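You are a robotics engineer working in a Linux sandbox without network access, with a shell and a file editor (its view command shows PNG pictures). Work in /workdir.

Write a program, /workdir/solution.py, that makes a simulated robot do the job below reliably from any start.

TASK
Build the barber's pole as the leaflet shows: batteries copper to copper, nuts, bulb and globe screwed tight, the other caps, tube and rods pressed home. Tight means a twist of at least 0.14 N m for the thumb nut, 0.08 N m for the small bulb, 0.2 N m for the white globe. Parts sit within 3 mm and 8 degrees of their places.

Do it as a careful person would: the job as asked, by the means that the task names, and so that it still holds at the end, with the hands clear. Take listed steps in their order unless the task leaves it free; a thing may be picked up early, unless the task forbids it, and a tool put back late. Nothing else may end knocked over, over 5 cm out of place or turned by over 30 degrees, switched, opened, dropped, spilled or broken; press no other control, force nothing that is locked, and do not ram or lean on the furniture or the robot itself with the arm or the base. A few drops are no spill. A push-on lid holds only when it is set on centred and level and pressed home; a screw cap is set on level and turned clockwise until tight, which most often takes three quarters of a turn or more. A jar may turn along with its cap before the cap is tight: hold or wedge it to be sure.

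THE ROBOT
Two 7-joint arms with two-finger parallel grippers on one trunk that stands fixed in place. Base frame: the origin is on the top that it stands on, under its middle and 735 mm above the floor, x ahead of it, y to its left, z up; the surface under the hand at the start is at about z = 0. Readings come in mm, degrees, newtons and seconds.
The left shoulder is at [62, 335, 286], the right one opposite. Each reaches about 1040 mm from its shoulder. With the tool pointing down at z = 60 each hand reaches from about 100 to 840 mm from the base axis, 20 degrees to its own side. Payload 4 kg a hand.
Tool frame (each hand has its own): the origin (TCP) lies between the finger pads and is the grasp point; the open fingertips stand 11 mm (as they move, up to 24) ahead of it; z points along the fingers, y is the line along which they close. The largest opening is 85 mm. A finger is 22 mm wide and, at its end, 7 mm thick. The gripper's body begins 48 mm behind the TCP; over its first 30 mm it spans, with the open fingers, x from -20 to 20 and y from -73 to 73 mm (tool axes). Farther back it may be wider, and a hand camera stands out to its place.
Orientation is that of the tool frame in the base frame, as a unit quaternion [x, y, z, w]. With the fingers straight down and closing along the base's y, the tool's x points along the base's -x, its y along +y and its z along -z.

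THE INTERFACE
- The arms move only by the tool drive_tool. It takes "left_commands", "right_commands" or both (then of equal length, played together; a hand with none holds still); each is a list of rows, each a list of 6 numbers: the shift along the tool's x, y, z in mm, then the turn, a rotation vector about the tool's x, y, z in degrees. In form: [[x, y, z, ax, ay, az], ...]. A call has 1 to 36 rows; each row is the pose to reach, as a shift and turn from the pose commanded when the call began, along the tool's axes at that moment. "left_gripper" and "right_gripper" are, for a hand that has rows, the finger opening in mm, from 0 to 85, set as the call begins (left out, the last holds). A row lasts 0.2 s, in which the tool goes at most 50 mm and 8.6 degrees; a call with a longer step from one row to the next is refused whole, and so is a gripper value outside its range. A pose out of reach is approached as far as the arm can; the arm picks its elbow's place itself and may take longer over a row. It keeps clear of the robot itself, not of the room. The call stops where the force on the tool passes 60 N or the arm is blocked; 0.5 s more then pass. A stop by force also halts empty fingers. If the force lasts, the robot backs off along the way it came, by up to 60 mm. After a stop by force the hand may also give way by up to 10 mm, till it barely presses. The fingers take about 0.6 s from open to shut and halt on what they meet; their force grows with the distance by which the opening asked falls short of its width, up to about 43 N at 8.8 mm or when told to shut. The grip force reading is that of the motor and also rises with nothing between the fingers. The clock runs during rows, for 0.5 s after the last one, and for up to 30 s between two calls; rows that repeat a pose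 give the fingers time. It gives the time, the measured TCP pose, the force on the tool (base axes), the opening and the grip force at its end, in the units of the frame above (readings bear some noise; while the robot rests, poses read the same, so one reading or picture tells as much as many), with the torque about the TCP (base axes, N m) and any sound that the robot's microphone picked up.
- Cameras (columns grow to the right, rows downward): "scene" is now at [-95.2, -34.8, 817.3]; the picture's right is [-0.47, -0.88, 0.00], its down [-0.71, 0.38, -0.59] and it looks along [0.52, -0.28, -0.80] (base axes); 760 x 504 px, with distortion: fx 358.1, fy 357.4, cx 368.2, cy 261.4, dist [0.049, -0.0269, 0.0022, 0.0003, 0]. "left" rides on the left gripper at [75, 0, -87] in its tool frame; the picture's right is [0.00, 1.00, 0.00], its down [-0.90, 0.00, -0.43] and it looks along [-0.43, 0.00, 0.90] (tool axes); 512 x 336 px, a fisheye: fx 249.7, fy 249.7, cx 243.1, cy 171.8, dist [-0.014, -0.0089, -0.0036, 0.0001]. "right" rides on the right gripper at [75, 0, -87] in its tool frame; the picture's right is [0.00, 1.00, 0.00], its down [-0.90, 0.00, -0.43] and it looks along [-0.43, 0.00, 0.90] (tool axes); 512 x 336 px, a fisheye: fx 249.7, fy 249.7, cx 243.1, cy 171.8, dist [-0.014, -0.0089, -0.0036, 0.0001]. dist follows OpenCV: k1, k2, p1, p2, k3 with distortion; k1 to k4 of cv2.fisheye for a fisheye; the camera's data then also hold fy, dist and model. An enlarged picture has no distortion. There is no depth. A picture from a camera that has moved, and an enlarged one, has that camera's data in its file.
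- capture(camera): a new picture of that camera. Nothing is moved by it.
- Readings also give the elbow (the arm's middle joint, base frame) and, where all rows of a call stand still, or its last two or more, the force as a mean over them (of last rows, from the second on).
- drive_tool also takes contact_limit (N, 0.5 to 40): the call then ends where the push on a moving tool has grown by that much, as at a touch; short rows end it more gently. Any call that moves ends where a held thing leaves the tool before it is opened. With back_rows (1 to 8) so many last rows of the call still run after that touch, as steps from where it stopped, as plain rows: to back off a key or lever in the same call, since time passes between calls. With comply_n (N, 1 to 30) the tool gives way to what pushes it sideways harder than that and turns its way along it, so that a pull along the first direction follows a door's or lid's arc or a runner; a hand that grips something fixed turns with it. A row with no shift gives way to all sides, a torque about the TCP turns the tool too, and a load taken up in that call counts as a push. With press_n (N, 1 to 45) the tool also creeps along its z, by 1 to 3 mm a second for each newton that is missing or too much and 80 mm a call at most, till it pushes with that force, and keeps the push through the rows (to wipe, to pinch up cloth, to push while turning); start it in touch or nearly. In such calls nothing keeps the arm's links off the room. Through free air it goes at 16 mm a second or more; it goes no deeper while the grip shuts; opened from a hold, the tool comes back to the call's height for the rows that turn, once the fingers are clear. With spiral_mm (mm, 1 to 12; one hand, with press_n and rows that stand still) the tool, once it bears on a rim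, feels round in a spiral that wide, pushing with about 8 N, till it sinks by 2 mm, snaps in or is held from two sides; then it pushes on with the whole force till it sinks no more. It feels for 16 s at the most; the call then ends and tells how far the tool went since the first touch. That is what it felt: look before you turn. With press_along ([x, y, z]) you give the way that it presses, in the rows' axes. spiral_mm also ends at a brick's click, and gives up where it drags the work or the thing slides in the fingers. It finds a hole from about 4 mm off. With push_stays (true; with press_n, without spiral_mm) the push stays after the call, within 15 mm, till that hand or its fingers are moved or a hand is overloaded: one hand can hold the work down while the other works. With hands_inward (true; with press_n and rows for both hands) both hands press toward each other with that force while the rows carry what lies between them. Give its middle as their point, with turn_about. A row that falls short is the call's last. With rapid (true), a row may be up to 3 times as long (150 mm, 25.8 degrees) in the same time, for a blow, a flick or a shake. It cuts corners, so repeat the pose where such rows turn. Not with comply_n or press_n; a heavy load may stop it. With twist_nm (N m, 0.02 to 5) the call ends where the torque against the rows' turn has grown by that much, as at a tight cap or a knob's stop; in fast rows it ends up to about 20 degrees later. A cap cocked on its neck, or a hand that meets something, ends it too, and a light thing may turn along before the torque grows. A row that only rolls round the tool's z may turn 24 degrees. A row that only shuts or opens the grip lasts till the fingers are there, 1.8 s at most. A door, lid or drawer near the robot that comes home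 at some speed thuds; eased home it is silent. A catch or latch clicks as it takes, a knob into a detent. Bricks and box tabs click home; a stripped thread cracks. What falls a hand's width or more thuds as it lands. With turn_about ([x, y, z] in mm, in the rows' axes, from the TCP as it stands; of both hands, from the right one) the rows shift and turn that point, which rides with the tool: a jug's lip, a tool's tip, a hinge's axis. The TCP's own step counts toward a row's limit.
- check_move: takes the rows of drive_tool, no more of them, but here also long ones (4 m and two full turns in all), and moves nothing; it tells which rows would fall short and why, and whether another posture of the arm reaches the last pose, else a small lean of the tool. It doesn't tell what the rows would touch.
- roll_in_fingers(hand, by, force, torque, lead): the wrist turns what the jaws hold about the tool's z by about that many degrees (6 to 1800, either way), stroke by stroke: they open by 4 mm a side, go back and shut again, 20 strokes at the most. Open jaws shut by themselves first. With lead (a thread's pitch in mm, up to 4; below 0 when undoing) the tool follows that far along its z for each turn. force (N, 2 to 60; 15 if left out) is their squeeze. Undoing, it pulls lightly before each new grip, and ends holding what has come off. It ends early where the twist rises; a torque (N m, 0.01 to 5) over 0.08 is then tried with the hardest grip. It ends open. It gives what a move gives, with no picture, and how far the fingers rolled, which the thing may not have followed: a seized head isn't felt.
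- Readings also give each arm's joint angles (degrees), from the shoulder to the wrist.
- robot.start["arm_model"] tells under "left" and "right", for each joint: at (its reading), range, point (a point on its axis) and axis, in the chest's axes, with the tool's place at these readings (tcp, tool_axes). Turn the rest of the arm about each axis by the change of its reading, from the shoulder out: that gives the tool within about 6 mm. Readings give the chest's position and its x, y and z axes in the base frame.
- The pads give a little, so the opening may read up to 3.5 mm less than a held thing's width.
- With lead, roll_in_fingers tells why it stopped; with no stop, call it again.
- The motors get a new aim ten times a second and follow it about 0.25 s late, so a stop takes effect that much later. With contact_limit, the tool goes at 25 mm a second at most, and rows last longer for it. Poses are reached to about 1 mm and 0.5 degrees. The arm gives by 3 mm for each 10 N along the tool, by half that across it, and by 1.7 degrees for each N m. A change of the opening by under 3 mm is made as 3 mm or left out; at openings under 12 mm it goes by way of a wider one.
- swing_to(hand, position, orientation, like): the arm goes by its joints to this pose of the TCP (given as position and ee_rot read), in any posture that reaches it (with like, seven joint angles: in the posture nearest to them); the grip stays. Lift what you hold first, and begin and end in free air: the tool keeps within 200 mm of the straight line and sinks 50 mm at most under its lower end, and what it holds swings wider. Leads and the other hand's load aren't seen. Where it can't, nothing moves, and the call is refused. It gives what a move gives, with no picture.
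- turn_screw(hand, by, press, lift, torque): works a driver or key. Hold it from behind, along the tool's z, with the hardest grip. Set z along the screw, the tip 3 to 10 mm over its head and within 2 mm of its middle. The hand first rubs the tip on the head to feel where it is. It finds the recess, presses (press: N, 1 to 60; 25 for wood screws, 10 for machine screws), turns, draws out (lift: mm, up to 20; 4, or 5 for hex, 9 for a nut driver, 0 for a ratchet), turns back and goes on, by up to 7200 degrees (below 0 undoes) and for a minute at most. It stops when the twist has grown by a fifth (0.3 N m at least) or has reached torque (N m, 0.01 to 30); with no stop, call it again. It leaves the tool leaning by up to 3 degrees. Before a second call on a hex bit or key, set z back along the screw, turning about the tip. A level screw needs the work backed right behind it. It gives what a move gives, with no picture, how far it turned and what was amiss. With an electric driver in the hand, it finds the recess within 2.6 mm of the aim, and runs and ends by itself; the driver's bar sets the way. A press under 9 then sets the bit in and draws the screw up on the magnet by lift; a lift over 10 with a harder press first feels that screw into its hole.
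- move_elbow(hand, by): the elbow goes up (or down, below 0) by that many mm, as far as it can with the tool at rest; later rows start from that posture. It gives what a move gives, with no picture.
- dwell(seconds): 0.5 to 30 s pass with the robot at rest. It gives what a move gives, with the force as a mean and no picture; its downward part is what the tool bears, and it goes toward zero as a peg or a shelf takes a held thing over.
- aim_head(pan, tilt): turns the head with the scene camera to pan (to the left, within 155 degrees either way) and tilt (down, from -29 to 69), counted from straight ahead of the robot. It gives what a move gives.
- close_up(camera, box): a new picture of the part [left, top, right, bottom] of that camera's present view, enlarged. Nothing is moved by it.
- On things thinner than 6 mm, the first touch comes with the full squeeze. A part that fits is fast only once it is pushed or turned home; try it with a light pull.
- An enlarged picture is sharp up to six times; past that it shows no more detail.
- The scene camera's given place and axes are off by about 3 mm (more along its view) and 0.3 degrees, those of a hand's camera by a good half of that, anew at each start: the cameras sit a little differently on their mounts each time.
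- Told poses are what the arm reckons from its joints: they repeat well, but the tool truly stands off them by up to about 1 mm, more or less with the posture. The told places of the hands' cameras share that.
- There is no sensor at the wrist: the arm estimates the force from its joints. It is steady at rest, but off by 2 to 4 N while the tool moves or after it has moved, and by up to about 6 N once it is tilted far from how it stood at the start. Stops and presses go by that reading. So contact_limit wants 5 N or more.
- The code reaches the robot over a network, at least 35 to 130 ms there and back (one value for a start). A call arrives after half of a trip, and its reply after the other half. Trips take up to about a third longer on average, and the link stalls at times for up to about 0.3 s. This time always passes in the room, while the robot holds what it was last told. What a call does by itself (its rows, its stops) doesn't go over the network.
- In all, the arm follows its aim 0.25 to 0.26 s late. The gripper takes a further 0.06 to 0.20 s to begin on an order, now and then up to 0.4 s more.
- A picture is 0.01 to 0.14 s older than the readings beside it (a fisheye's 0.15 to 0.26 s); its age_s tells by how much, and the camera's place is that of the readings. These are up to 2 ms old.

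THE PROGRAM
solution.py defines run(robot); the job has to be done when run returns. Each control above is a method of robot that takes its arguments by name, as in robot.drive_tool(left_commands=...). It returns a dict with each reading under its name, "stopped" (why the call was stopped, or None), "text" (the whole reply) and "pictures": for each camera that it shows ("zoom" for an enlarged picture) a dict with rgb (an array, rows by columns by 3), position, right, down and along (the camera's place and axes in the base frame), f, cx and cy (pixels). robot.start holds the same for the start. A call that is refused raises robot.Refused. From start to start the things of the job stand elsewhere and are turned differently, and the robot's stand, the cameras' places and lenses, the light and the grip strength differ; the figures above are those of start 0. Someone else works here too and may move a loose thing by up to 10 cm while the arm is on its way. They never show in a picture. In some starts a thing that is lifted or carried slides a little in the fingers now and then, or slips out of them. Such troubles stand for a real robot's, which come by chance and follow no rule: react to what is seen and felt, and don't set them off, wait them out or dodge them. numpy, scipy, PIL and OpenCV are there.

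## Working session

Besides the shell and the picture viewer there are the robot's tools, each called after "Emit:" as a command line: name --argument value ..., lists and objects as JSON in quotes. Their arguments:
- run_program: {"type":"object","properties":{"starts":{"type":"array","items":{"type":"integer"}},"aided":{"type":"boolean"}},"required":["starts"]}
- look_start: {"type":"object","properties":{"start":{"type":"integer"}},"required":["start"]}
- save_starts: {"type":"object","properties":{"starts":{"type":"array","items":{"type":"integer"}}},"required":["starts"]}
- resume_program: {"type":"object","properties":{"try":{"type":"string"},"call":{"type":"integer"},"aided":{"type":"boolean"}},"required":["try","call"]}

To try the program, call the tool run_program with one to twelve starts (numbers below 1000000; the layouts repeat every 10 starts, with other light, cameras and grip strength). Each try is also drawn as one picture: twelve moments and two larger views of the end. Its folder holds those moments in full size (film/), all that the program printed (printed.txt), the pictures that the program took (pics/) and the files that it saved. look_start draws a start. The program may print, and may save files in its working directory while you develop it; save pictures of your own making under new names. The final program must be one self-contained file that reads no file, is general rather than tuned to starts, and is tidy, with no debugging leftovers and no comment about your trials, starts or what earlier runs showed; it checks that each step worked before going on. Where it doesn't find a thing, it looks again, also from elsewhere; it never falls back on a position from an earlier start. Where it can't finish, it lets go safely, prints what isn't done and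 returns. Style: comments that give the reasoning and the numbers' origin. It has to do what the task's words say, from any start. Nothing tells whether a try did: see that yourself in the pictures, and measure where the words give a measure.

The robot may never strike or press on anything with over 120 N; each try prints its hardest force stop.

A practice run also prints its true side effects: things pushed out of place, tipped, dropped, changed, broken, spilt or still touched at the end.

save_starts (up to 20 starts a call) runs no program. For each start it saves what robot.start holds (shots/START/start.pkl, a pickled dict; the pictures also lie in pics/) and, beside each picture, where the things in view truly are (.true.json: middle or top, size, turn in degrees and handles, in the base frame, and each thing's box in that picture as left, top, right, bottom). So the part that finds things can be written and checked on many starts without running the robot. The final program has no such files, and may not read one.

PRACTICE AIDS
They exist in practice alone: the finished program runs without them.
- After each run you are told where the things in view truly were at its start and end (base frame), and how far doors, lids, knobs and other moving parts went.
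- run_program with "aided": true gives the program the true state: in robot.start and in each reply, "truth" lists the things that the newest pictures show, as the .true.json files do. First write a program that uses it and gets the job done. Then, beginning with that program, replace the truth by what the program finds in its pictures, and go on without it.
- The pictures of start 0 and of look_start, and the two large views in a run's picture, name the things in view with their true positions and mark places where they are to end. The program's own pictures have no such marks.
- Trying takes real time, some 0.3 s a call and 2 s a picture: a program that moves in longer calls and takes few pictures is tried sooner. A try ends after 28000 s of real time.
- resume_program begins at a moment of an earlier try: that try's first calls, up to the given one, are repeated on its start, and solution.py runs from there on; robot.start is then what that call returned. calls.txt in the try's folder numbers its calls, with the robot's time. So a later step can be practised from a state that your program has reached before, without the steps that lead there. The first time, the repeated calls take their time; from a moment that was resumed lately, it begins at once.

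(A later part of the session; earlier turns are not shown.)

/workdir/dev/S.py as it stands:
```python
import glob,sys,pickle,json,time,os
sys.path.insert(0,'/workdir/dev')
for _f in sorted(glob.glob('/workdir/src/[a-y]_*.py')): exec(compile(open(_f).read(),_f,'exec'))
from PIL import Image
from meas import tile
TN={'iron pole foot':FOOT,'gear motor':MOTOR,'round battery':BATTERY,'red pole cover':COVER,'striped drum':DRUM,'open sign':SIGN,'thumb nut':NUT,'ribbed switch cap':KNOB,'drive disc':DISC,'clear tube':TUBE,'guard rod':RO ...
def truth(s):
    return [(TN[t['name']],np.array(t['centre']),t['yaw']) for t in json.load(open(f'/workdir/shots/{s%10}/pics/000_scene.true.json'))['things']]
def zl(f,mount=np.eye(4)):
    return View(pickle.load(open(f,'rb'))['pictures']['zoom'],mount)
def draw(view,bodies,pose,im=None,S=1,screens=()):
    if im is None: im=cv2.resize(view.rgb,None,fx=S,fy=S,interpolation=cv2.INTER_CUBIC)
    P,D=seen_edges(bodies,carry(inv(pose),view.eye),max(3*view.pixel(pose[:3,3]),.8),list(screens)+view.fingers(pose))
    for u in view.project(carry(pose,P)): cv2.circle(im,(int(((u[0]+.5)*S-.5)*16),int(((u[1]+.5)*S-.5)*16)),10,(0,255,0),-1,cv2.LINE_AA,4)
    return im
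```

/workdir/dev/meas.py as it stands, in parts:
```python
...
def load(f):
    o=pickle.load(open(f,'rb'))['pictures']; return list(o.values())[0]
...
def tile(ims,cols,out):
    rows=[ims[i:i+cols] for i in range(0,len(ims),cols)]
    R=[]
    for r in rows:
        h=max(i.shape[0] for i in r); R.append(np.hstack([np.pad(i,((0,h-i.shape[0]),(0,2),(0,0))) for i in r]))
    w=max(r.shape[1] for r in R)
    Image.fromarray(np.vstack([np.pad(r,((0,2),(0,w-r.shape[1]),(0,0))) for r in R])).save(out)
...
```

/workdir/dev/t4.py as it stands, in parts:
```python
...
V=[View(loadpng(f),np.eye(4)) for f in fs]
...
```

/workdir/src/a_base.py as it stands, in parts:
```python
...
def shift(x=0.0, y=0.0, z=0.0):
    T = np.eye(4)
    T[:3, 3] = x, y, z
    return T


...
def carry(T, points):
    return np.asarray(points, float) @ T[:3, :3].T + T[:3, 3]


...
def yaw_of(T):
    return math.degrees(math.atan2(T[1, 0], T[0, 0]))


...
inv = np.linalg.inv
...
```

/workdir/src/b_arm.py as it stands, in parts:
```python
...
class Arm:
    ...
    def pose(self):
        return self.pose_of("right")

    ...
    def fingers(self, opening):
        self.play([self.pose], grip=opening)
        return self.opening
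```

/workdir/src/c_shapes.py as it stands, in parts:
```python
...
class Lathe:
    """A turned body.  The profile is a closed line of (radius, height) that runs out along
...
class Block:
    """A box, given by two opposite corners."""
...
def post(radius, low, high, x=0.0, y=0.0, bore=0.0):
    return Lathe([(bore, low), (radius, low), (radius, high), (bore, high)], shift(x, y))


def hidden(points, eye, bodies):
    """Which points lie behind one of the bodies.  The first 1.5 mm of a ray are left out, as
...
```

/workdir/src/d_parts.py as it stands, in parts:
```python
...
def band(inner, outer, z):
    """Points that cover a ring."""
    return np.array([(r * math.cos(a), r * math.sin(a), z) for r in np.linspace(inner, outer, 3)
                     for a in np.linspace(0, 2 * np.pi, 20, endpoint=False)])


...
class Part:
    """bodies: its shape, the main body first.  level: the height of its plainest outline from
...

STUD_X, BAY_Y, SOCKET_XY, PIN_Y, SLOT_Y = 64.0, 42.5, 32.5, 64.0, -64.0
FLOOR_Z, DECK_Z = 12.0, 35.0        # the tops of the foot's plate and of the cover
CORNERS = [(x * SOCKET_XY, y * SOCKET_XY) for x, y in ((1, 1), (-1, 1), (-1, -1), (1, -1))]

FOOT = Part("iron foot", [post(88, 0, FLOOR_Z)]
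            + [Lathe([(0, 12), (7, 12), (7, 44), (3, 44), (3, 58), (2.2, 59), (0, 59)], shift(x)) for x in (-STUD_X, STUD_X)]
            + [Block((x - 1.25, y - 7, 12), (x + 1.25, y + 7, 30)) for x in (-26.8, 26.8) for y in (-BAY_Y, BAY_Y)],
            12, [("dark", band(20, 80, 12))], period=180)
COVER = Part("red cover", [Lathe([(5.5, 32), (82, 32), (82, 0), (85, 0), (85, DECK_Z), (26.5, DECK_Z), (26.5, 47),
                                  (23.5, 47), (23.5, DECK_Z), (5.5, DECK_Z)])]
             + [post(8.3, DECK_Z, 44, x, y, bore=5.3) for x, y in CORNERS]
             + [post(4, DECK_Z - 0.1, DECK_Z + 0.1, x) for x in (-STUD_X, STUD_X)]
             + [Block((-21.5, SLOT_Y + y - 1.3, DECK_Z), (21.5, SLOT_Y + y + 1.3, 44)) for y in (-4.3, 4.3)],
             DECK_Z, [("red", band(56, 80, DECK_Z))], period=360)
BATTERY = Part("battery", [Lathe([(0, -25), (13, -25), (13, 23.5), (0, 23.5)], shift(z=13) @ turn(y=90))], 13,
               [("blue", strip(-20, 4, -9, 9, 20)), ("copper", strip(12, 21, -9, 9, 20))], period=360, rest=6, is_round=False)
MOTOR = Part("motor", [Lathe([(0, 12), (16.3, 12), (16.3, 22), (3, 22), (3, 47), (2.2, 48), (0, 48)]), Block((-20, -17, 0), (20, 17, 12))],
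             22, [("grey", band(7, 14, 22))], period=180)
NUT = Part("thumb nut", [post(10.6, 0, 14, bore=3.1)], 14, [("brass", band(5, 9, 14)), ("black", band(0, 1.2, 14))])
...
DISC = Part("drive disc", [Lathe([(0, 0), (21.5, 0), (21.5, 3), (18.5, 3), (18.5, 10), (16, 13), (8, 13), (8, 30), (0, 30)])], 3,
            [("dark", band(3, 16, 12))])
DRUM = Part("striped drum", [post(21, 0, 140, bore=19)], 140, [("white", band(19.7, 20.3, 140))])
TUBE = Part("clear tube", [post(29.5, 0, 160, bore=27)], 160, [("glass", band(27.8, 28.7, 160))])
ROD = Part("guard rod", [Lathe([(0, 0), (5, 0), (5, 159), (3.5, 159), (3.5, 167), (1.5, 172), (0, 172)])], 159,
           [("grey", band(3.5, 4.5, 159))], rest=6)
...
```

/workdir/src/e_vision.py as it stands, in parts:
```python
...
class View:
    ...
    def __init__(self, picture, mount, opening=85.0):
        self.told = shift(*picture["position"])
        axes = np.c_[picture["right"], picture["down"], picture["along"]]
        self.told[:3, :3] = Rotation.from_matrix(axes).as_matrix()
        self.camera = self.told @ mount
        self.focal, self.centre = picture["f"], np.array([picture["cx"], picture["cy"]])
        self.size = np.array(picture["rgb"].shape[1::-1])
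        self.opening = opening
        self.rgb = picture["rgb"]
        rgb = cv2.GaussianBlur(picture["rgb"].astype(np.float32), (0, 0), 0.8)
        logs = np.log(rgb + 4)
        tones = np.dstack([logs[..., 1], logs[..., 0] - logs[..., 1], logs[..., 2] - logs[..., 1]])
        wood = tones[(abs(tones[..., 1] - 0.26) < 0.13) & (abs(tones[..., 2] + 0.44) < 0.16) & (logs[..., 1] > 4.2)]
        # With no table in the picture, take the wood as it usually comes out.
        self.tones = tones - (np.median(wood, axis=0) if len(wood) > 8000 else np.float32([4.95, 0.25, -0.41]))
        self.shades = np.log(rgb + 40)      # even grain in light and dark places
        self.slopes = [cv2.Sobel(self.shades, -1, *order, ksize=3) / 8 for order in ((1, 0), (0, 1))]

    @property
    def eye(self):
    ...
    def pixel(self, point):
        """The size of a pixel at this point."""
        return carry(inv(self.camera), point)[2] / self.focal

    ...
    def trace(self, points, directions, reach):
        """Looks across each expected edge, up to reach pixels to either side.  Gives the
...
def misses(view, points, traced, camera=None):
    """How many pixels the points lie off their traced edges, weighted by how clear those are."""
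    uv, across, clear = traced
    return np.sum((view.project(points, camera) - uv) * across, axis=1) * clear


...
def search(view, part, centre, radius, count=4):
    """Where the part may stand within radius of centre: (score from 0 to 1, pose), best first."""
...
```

View /workdir/pics/a.png

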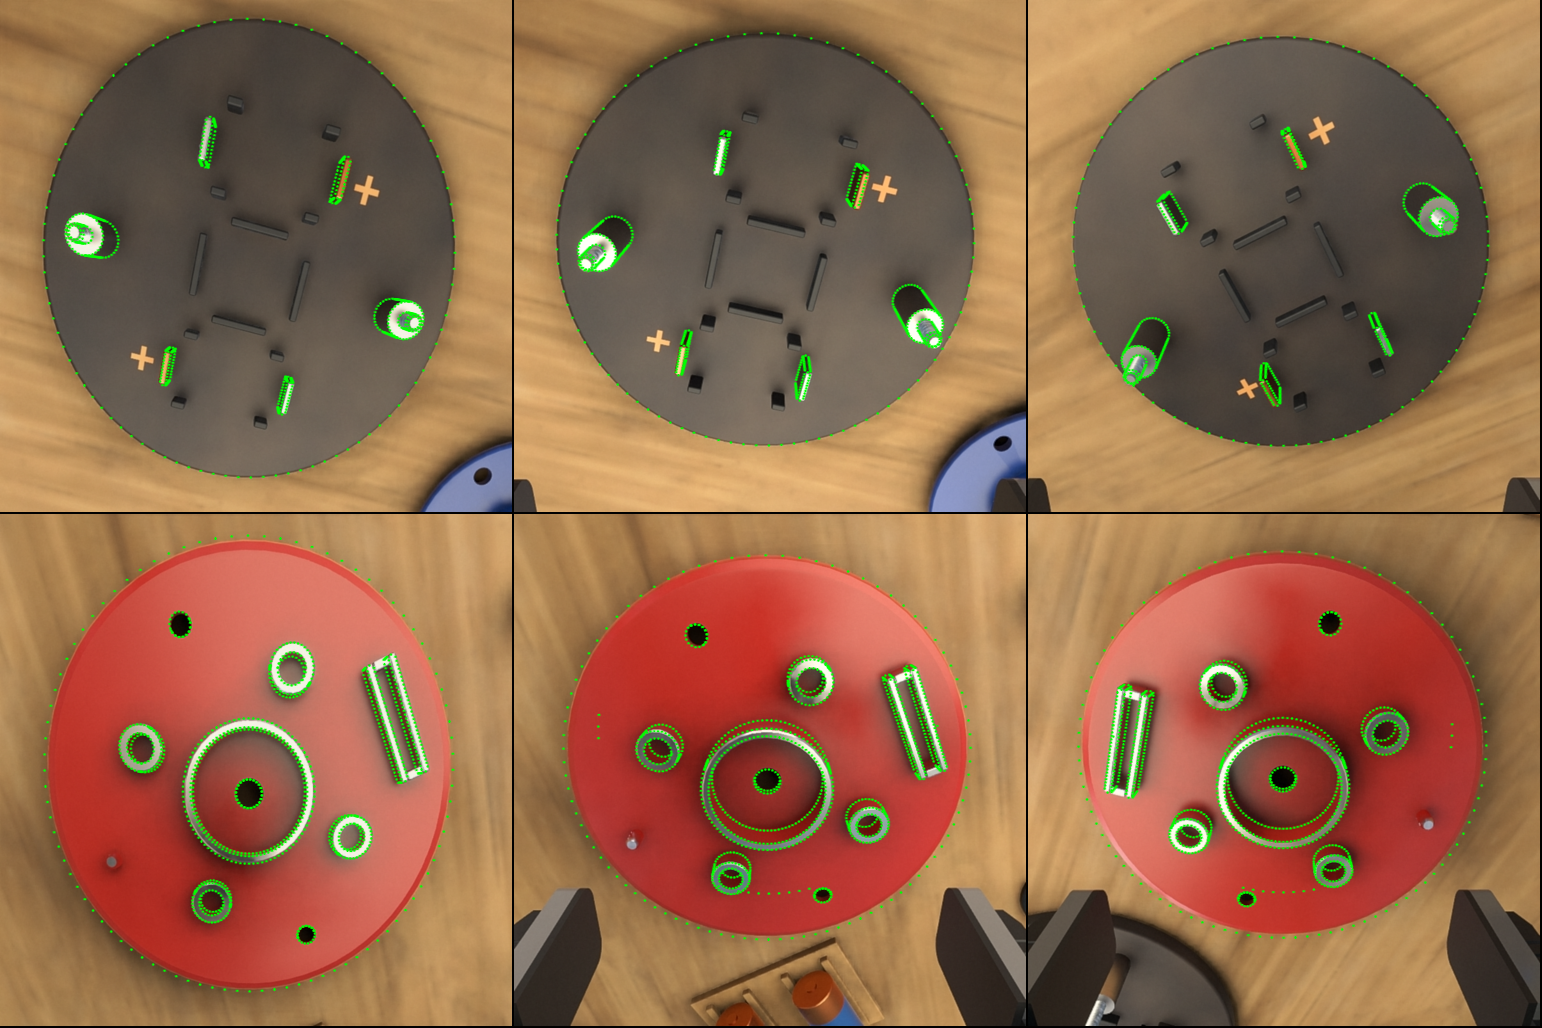

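```bash
cd /workdir; cat > dev/circ.py <<'E'
from S import *
def circle_fit(views,pose,bodies,cx,cy,r,z,reach=1.2,fixz=False):
    """fit radius and height of one circle"""
    for it,span in enumerate((reach,reach*0.6,0.4)):
        data=[]
        for v in views:
            a=np.linspace(0,2*np.pi,60,endpoint=False); c,s=np.cos(a),np.sin(a)
            P=np.c_[cx+r*c,cy+r*s,z+0*c]; D=np.c_[-s,c,0*c]
            eye=carry(inv(pose),v.eye)
            b=np.cross(D,eye-P); b*=0.9/np.linalg.norm(b,axis=1)[:,None]
            B=list(bodies)+v.fingers(pose)
            ok=~(hidden(P+b,eye,B)&hidden(P-b,eye,B))
            if ok.sum()<3: continue
            px=v.pixel(carry(pose,[cx,cy,z]))
            data.append((v,c[ok],s[ok],v.trace(carry(pose,P[ok]),D[ok]@pose[:3,:3].T,max(span/px,1.5)),px))
        if not data: return None
        def res(x): return np.concatenate([misses(v,carry(pose,np.c_[cx+x[0]*c,cy+x[0]*s,(z if fixz else x[1])+0*c]),tr)*px for v,c,s,tr,px in data]+[[0.05*(x[1]-z)]])
        o=least_squares(res,[r,z],loss='soft_l1',f_scale=0.15); r,z=o.x
    w=np.concatenate([d[3][2] for d in data])
    return 'r %.2f z %.2f clear %.2f n %d rms %.2f'%(r,z,w.mean(),len(w),np.sqrt(np.sum(o.fun**2)/np.sum(w**2)))
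def all_circles(views,pose,bodies):
    for b in bodies:
        if isinstance(b,Lathe) and abs(b.at[2,2])>0.9:
            for r,z in b.profile:
                if r>0: print('  at',b.at[:2,3],'(%.1f,%.1f)->'%(r,z),circle_fit(views,pose,bodies,b.at[0,3],b.at[1,3],r,z+b.at[2,3]))
E
cat > dev/t5.py <<'E'
from t4 import *
from circ import *
M,F,C=pickle.load(open('M0.pkl','rb'))
for v in V: v.camera=v.told@M
print('foot'); all_circles(V[:10],F,FOOT.bodies)
for r,z in ((86,12),(87,12),(88,10)): print(r,z,circle_fit(V[:10],F,[],0,0,r,z,0.8))
print('cover'); all_circles(V[10:20],C,COVER.bodies[:2]+COVER.bodies[5:7])
for r,z in ((80,35),(81,35),(84,31),(85,30)): print(r,z,circle_fit(V[10:20],C,[],0,0,r,z,1.5))
print(circle_fit(V[10:20],C,[],0,64,2.2,44,1))
print([(t['name'],t.get('size'),t['centre'][2]) for t in json.load(open('/workdir/shots/0/pics/000_scene.true.json'))['things']])
E
cd dev; python t5.py
```

```text
foot
  at [0. 0.] (88.0,0.0)-> r 87.68 z 1.26 clear 0.98 n 24 rms 0.31
  at [0. 0.] (88.0,12.0)-> r 88.13 z 11.64 clear 0.99 n 597 rms 0.24
  at [-64.   0.] (7.0,12.0)-> r 6.94 z 13.82 clear 0.92 n 362 rms 0.29
  at [-64.   0.] (7.0,44.0)-> r 7.18 z 43.91 clear 0.97 n 580 rms 0.23
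  at [-64.   0.] (3.0,44.0)-> r 2.96 z 44.42 clear 0.78 n 420 rms 0.30
  at [-64.   0.] (3.0,58.0)-> r 2.91 z 58.60 clear 0.69 n 600 rms 0.36
  at [-64.   0.] (2.2,59.0)-> r 1.99 z 61.01 clear 0.95 n 600 rms 0.24
  at [64.  0.] (7.0,12.0)-> r 7.06 z 13.96 clear 0.93 n 368 rms 0.23
  at [64.  0.] (7.0,44.0)-> r 7.16 z 43.56 clear 0.99 n 577 rms 0.19
  at [64.  0.] (3.0,44.0)-> r 3.00 z 44.72 clear 0.82 n 420 rms 0.24
  at [64.  0.] (3.0,58.0)-> r 2.94 z 59.28 clear 0.73 n 600 rms 0.31
  at [64.  0.] (2.2,59.0)-> r 2.01 z 60.76 clear 0.99 n 600 rms 0.19
86 12 r 86.70 z 13.20 clear 0.93 n 600 rms 0.40
87 12 r 86.59 z 14.11 clear 0.96 n 600 rms 0.39
88 10 r 88.13 z 11.64 clear 0.99 n 600 rms 0.24
cover
  at [0. 0.] (5.5,32.0)-> r 5.59 z 32.46 clear 0.97 n 549 rms 0.34
  at [0. 0.] (82.0,32.0)-> None
  at [0. 0.] (82.0,0.0)-> r 81.75 z -0.09 clear 0.20 n 57 rms 0.44
  at [0. 0.] (85.0,0.0)-> None
  at [0. 0.] (85.0,35.0)-> r 84.60 z 31.27 clear 0.98 n 64 rms 0.33
  at [0. 0.] (26.5,35.0)-> r 26.02 z 35.32 clear 0.81 n 130 rms 0.41
  at [0. 0.] (26.5,47.0)-> r 25.89 z 48.15 clear 0.99 n 600 rms 0.33
  at [0. 0.] (23.5,47.0)-> r 22.89 z 48.59 clear 1.00 n 600 rms 0.28
  at [0. 0.] (23.5,35.0)-> None
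  at [0. 0.] (5.5,35.0)-> r 5.62 z 34.96 clear 0.96 n 600 rms 0.29
  at [32.5 32.5] (5.3,35.0)-> r 5.00 z 35.40 clear 0.72 n 396 rms 0.46
  at [32.5 32.5] (8.3,35.0)-> r 8.50 z 35.40 clear 0.72 n 406 rms 0.52
  at [32.5 32.5] (8.3,44.0)-> r 8.49 z 43.79 clear 0.99 n 600 rms 0.32
  at [32.5 32.5] (5.3,44.0)-> r 5.09 z 44.51 clear 1.00 n 600 rms 0.28
  at [-64.   0.] (4.0,34.9)-> r 3.71 z 34.87 clear 0.99 n 600 rms 0.30
  at [-64.   0.] (4.0,35.1)-> r 3.71 z 34.87 clear 0.99 n 600 rms 0.30
  at [64.  0.] (4.0,34.9)-> r 3.71 z 34.55 clear 0.99 n 600 rms 0.33
  at [64.  0.] (4.0,35.1)-> r 3.71 z 34.55 clear 0.99 n 600 rms 0.33
80 35 r 80.84 z 35.42 clear 0.83 n 600 rms 0.34
81 35 r 80.85 z 35.38 clear 0.83 n 600 rms 0.34
84 31 r 84.14 z 32.49 clear 0.98 n 600 rms 0.39
85 30 r 84.27 z 32.03 clear 0.98 n 600 rms 0.40
r 2.18 z 43.49 clear 0.98 n 600 rms 0.27
[('iron pole foot', [176.0, 176.0, 59.0], 30.0), ('gear motor', [40.0, 34.0, 48.0], 24.0), ('round battery', [50.0, 26.0, 26.0], 19.0), ('round battery', [50.0, 26.0, 26.0], 19.0), ('red pole cover', [170.0, 170.0, 46.0], 23.0), ('striped drum', [43.0, 41.0, 140.0], 70.0), ('open sign', [60.0, 5.0, 40.0], 25.0), ('thumb nut', [22.0, 22.0, 14.0], 7.0), ('thumb nut', [22.0, 22.0, 14.0], 7.0), ('ribbed switch cap', [20.0, 20.0, 16.0], 8.0), ('drive disc', [43.0, 41.0, 30.0], 15.0), ('clear tube', [59.0, 59.0, 160.0], 80.0), ('guard rod', [10.0, 10.0, 172.0], 92.0), ('guard rod', [10.0, 10.0, 172.0], 92.0), ('guard rod', [10.0, 10.0, 172.0], 92.0), ('guard rod', [10.0, 10.0, 172.0], 92.0)]
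```

```bash
cd /workdir; python - <<'E'
import re
p='src/e_vision.py'; s=open(p).read()
s=s.replace('''        self.shades = np.log(rgb + 40)      # even grain in light and dark places
        self.slopes = [cv2.Sobel(self.shades, -1, *order, ksize=3) / 8 for order in ((1, 0), (0, 1))]
''','''        self.shades = np.log(rgb + 40)      # even grain in light and dark places
        around = cv2.GaussianBlur(rgb, (0, 0), 6) + 40      # a logarithm would push edges to their dark side
        self.slopes = [cv2.Sobel(rgb, -1, *order, ksize=3) / 8 / around for order in ((1, 0), (0, 1))]
''')
open(p,'w').write(s)
p='src/d_parts.py'; s=open(p).read()
a=s.index('STUD_X, BAY_Y'); b=s.index('BATTERY = Part')
s=s[:a]+'''STUD_X, BAY_Y, SOCKET_XY, PIN_Y, SLOT_Y = 64.0, 42.5, 32.5, 64.0, -64.0
FLOOR_Z, DECK_Z = 12.0, 33.0        # the tops of the foot's plate and of the cover
CORNERS = [(x * SOCKET_XY, y * SOCKET_XY) for x, y in ((1, 1), (-1, 1), (-1, -1), (1, -1))]

FOOT = Part("iron foot", [Lathe([(0, 0), (88, 0), (88, 10), (86, FLOOR_Z), (0, FLOOR_Z)])]
            + [Lathe([(0, 12), (7, 12), (7, 42), (3, 42), (3, 57.5), (2, 59), (0, 59)], shift(x)) for x in (-STUD_X, STUD_X)]
            + [Block((x - 1.25, y - 7, 12), (x + 1.25, y + 7, 28)) for x in (-26.8, 26.8) for y in (-BAY_Y, BAY_Y)],
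            12, [("dark", band(20, 80, 12))], period=180)
COVER = Part("red cover", [Lathe([(5.6, 30), (85, 0), (85, 29), (81, DECK_Z), (26, DECK_Z), (26, 46),
                                  (23, 46), (23, DECK_Z), (5.6, DECK_Z)])]
             + [post(8.3, DECK_Z, 42, x, y, bore=5.2) for x, y in CORNERS]
             + [post(3.8, DECK_Z - 0.1, DECK_Z + 0.1, x) for x in (-STUD_X, STUD_X)] + [post(2.1, DECK_Z, 42, 0, PIN_Y)]
             + [Block((-21.5, SLOT_Y + y - 1.3, DECK_Z), (21.5, SLOT_Y + y + 1.3, 42)) for y in (-4.3, 4.3)],
             DECK_Z, [("red", band(56, 78, DECK_Z))], period=360)
'''+s[b:]
open(p,'w').write(s)
E
cd dev; python t4.py; python t5.py | head -45
```

```text
foot all 1.3s [ 0.94 -0.49  0.5 ] [0.022 0.098 0.156] [(array([ 446.86, -245.66]), 136.49)]
cover all 2.6s [ 0.56 -0.93 -0.4 ] [-0.101  0.214  0.042] [(array([ 574.16, -418.99]), 144.22)]
cover 3 0.8s [1.07 1.56 0.06] [0.352 0.059 0.06 ] [(array([ 574.12, -419.31]), 144.11)]
cover 4 1.0s [ 0.32 -1.53 -0.48] [-0.203  0.307 -0.091] [(array([ 574.16, -419.06]), 144.36)]
both 4.1s [ 0.9  -0.85 -0.04] [-0.074  0.113  0.123] [(array([ 446.86, -245.65]), 136.54), (array([ 574.14, -418.98]), 144.1)]
iron foot [ 0.16 -0.05] 0.07 0.66 | [ 0.16 -0.06  0.62] [0.03 0.14 0.07] 0.68
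iron foot [-0.11  0.13] 0.07 0.65 | [-0.13  0.09  0.37] [-0.    0.07  0.04] 0.65
iron foot [-0.   -0.17] -0.08 0.66 | [ 0.   -0.18  0.55] [ 0.02  0.17 -0.08] 0.68
iron foot [0.23 0.18] 0.02 0.66 | [0.35 0.06 0.62] [-0.05  0.14  0.  ] 0.67
iron foot [ 0.13 -0.18] -0.05 0.68 | [ 0.14 -0.21  0.28] [ 0.03  0.16 -0.05] 0.69
iron foot [0.2  0.04] 0.0 0.59 | [0.28 0.04 0.88] [0.2  0.11 0.06] 0.61
iron foot [-0.31 -0.14] -0.02 0.67 | [-0.32 -0.21 -0.21] [ 0.11  0.17 -0.01] 0.68
iron foot [-0.07  0.42] 0.01 0.61 | [-0.06  0.31 -0.02] [0.11 0.23 0.05] 0.6
iron foot [-0.1 -0.1] -0.04 0.68 | [-0.12 -0.16 -0.11] [ 0.13  0.16 -0.03] 0.68
iron foot [0.06 0.15] 0.01 0.66 | [0.05 0.15 0.34] [-0.03  0.1   0.02] 0.66
red cover [ 0.17 -0.33] -0.02 0.66 | [ 0.31 -0.4  -0.45] [-0.    0.29 -0.02] 0.67
red cover [ 0.07 -0.13] 0.0 0.65 | [ 0.38 -0.56 -0.22] [0.25 0.74 0.01] 0.66
red cover [-0.45 -0.19] 0.05 0.61 | [-0.17 -0.06 -1.57] [-0.22  0.18  0.02] 0.7
red cover [0.58 0.37] -0.09 0.7 | [ 0.23 -0.18 -0.68] [ 0.76  0.08 -0.06] 0.74
red cover [ 0.1  -0.23] 0.04 0.62 | [ 0.32 -0.2  -1.19] [-0.14  0.19 -0.  ] 0.67
red cover [-0.08  0.22] 0.02 0.68 | [-0.33  0.29 -0.05] [ 0.15 -0.38  0.03] 0.69
red cover [-0.26 -0.19] -0.0 0.63 | [-0.12 -0.29 -1.  ] [ 0.03  0.23 -0.02] 0.67
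red cover [0.19 0.44] -0.03 0.71 | [ 0.24  0.17 -0.04] [ 0.37  0.34 -0.06] 0.73
red cover [-0.13 -0.11] -0.02 0.65 | [-0.06 -0.19 -0.63] [ 0.03  0.18 -0.02] 0.67
red cover [-0.06  0.26] 0.01 0.73 | [-0.2   0.11 -0.03] [ 0.42 -0.02  0.  ] 0.75
foot
  at [0. 0.] (88.0,0.0)-> r 88.40 z -2.84 clear 0.98 n 57 rms 0.51
  at [0. 0.] (88.0,10.0)-> r 88.11 z 9.63 clear 0.99 n 597 rms 0.23
  at [0. 0.] (86.0,12.0)-> r 86.33 z 12.62 clear 0.92 n 597 rms 0.37
  at [-64.   0.] (7.0,12.0)-> r 6.96 z 11.72 clear 0.90 n 366 rms 0.28
  at [-64.   0.] (7.0,42.0)-> r 7.10 z 41.83 clear 0.98 n 572 rms 0.23
  at [-64.   0.] (3.0,42.0)-> r 2.98 z 42.40 clear 0.77 n 421 rms 0.31
  at [-64.   0.] (3.0,57.5)-> r 2.91 z 56.60 clear 0.70 n 600 rms 0.38
  at [-64.   0.] (2.0,59.0)-> r 1.95 z 58.90 clear 0.94 n 600 rms 0.24
  at [64.  0.] (7.0,12.0)-> r 7.09 z 11.93 clear 0.92 n 370 rms 0.23
  at [64.  0.] (7.0,42.0)-> r 7.09 z 41.58 clear 0.99 n 576 rms 0.18
  at [64.  0.] (3.0,42.0)-> r 3.07 z 42.79 clear 0.81 n 425 rms 0.24
  at [64.  0.] (3.0,57.5)-> r 2.98 z 57.06 clear 0.71 n 600 rms 0.31
  at [64.  0.] (2.0,59.0)-> r 1.96 z 58.74 clear 0.99 n 600 rms 0.17
86 12 r 86.30 z 12.67 clear 0.91 n 600 rms 0.36
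87 12 r 87.95 z 10.07 clear 0.99 n 600 rms 0.26
88 10 r 88.11 z 9.63 clear 0.99 n 600 rms 0.23
cover
  at [0. 0.] (5.6,30.0)-> r 5.71 z 32.81 clear 0.99 n 600 rms 0.32
  at [0. 0.] (85.0,0.0)-> None
  at [0. 0.] (85.0,29.0)-> r 83.88 z 31.39 clear 0.98 n 600 rms 0.34
  at [0. 0.] (81.0,33.0)-> r 80.88 z 33.03 clear 0.81 n 600 rms 0.30
  at [0. 0.] (26.0,33.0)-> r 26.02 z 33.57 clear 0.79 n 140 rms 0.40
  at [0. 0.] (26.0,46.0)-> r 25.74 z 46.30 clear 1.00 n 600 rms 0.32
  at [0. 0.] (23.0,46.0)-> r 22.97 z 46.75 clear 1.00 n 600 rms 0.27
  at [0. 0.] (23.0,33.0)-> None
  at [0. 0.] (5.6,33.0)-> r 5.72 z 32.90 clear 0.98 n 600 rms 0.29
  at [32.5 32.5] (5.2,33.0)-> r 4.93 z 33.88 clear 0.68 n 423 rms 0.45
  at [32.5 32.5] (8.3,33.0)-> r 8.46 z 33.33 clear 0.65 n 405 rms 0.51
  at [32.5 32.5] (8.3,42.0)-> r 8.38 z 41.89 clear 0.99 n 600 rms 0.33
  at [32.5 32.5] (5.2,42.0)-> r 5.18 z 42.62 clear 1.00 n 600 rms 0.28
  at [-64.   0.] (3.8,32.9)-> r 3.89 z 32.86 clear 1.00 n 600 rms 0.27
  at [-64.   0.] (3.8,33.1)-> r 3.89 z 32.87 clear 1.00 n 600 rms 0.27
  at [64.  0.] (3.8,32.9)-> r 3.87 z 32.55 clear 1.00 n 600 rms 0.32
  at [64.  0.] (3.8,33.1)-> r 3.87 z 32.55 clear 1.00 n 600 rms 0.32
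80 35 r 80.79 z 33.34 clear 0.83 n 600 rms 0.34
81 35 r 80.07 z 36.19 clear 0.85 n 600 rms 0.40
84 31 r 83.84 z 31.45 clear 0.98 n 600 rms 0.32
85 30 r 83.87 z 31.40 clear 0.98 n 600 rms 0.33
r 2.08 z 41.59 clear 0.98 n 600 rms 0.26
[('iron pole foot', [176.0, 176.0, 59.0], 30.0), ('gear motor', [40.0, 34.0, 48.0], 24.0), ('round battery', [50.0, 26.0, 26.0], 19.0), ('round battery', [50.0, 26.0, 26.0], 19.0), ('red pole cover', [170.0, 170.0, 46.0], 23.0), ('striped drum', [43.0, 41.0, 140.0], 70.0), ('open sign', [60.0, 5.0, 40.0], 25.0), ('thumb nut', [22.0, 22.0, 14.0], 7.0), ('thumb nut', [22.0, 22.0, 14.0], 7.0), ('ribbed switch cap', [20.0, 20.0, 16.0], 8.0), ('drive disc', [43.0, 41.0, 30.0], 15.0), ('clear tube', [59.0, 59.0, 160.0], 80.0), ('guard rod', [10.0, 10.0, 172.0], 92.0), ('guard rod', [10.0, 10.0, 172.0], 92.0), ('guard rod', [10.0, 10.0, 172.0], 92.0), ('guard rod', [10.0, 10.0, 172.0], 92.0)]
```

```bash
cd /workdir; sed -i 's/(85, 0), (85, 29), (81, DECK_Z)/(85, 0), (85, 28), (84, 31), (81, DECK_Z)/' src/d_parts.py; cat > dev/t6.py <<'E'
from t4 import *
from circ import *
M,F,C=pickle.load(open('M0.pkl','rb'))
for v in V: v.camera=v.told@M
ims=[]
for part,c,vs in [(NUT,(642,-294),V[20:24]),(DISC,(753,-405),V[24:27]),(MOTOR,(654,-217),V[27:31]),(BATTERY,(681,-531),V[31:35]),(DRUM,(285,-300),V[35:39]),(TUBE,(218,-218),V[39:43]),(ROD,(196,-62),V[43:47])]:
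    f=search(vs[0],part,c,12); f2=search(vs[2],part,c,12)
    print(part.name,[(round(s,2),T[:2,3].round(2),round(yaw_of(T),1)) for s,T in f[:1]+f2[:1]])
    if not f: continue
    T=f[0][1].copy(); T[:2,3]=(T[:2,3]+f2[0][1][:2,3])/2
    all_circles(vs,T,part.bodies)
    ims+=[draw(v,part.bodies,T) for v in vs[:2]]
tile([cv2.resize(i,(400,400),interpolation=cv2.INTER_AREA) for i in ims],4,'/workdir/pics/a.png')
E
cd dev; python t6.py
```

```text
thumb nut [(0.3, array([ 642.7 , -295.22]), 0.0), (0.28, array([ 643.47, -295.1 ]), 0.0)]
  at [0. 0.] (3.1,0.0)-> r 3.85 z -15.60 clear 0.92 n 158 rms 0.19
  at [0. 0.] (10.6,0.0)-> r 10.82 z 0.04 clear 0.73 n 190 rms 0.21
  at [0. 0.] (10.6,14.0)-> r 10.26 z 14.13 clear 0.61 n 240 rms 0.22
  at [0. 0.] (3.1,14.0)-> r 3.34 z 13.33 clear 0.86 n 240 rms 0.23
drive disc [(0.95, array([ 753.46, -406.7 ]), 0.0), (0.31, array([ 750.7 , -409.49]), 0.0)]
  at [0. 0.] (21.5,0.0)-> r 21.27 z 0.28 clear 0.72 n 153 rms 0.21
  at [0. 0.] (21.5,3.0)-> r 21.39 z 0.64 clear 0.69 n 157 rms 0.22
  at [0. 0.] (18.5,3.0)-> r 18.91 z 2.05 clear 0.80 n 151 rms 0.23
  at [0. 0.] (18.5,10.0)-> r 18.55 z 9.38 clear 0.71 n 171 rms 0.24
  at [0. 0.] (16.0,13.0)-> r 16.61 z 10.00 clear 0.63 n 158 rms 0.24
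  at [0. 0.] (8.0,13.0)-> r 8.41 z 11.78 clear 0.48 n 149 rms 0.27
  at [0. 0.] (8.0,30.0)-> r 7.94 z 28.26 clear 0.54 n 162 rms 0.23
motor [(0.87, array([ 655.09, -218.27]), 118.4), (0.9, array([ 655.48, -218.74]), 118.2)]
  at [0. 0.] (16.3,12.0)-> r 16.62 z 12.52 clear 0.91 n 186 rms 0.19
  at [0. 0.] (16.3,22.0)-> r 16.09 z 22.06 clear 0.96 n 231 rms 0.18
  at [0. 0.] (3.0,22.0)-> r 2.90 z 21.32 clear 0.73 n 182 rms 0.23
  at [0. 0.] (3.0,47.0)-> r 2.84 z 47.24 clear 0.77 n 240 rms 0.25
  at [0. 0.] (2.2,48.0)-> r 2.00 z 48.38 clear 0.97 n 240 rms 0.22
battery [(0.62, array([ 680.89, -532.42]), 149.2), (0.52, array([ 681.39, -532.04]), 149.1)]
striped drum [(0.82, array([ 285.91, -300.9 ]), 0.0), (0.87, array([ 285.46, -301.01]), 0.0)]
  at [0. 0.] (19.0,0.0)-> r 17.00 z 33.22 clear 0.89 n 139 rms 0.15
  at [0. 0.] (21.0,0.0)-> r 21.00 z 0.00 clear 0.00 n 60 rms nan
  at [0. 0.] (21.0,140.0)-> r 21.40 z 138.74 clear 0.96 n 240 rms 0.23
  at [0. 0.] (19.0,140.0)-> r 19.08 z 139.83 clear 1.00 n 240 rms 0.23
clear tube [(0.31, array([ 218.63, -218.27]), 0.0), (0.32, array([ 218.48, -218.59]), 0.0)]
  at [0. 0.] (27.0,0.0)-> r 26.74 z -1.20 clear 0.30 n 162 rms 0.26
  at [0. 0.] (29.5,0.0)-> r 29.50 z 0.00 clear 0.00 n 54 rms nan
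  at [0. 0.] (29.5,160.0)-> r 29.51 z 157.81 clear 0.95 n 196 rms 0.21
  at [0. 0.] (27.0,160.0)-> r 26.78 z 158.86 clear 0.81 n 240 rms 0.23
guard rod [(0.71, array([197.48, -62.31]), 0.0), (0.79, array([197.79, -62.7 ]), 0.0)]
  at [0. 0.] (5.0,0.0)-> r 5.00 z 0.00 clear 0.00 n 78 rms nan
  at [0. 0.] (5.0,159.0)-> r 4.99 z 160.20 clear 0.97 n 214 rms 0.17
  at [0. 0.] (3.5,159.0)-> r 3.71 z 157.63 clear 0.92 n 165 rms 0.24
  at [0. 0.] (3.5,167.0)-> r 3.50 z 168.84 clear 0.85 n 240 rms 0.19
  at [0. 0.] (1.5,172.0)-> r 1.49 z 172.22 clear 0.97 n 240 rms 0.16/workdir/dev/circ.py:20: RuntimeWarning: invalid value encountered in scalar divide
  return 'r %.2f z %.2f clear %.2f n %d rms %.2f'%(r,z,w.mean(),len(w),np.sqrt(np.sum(o.fun**2)/np.sum(w**2)))
```

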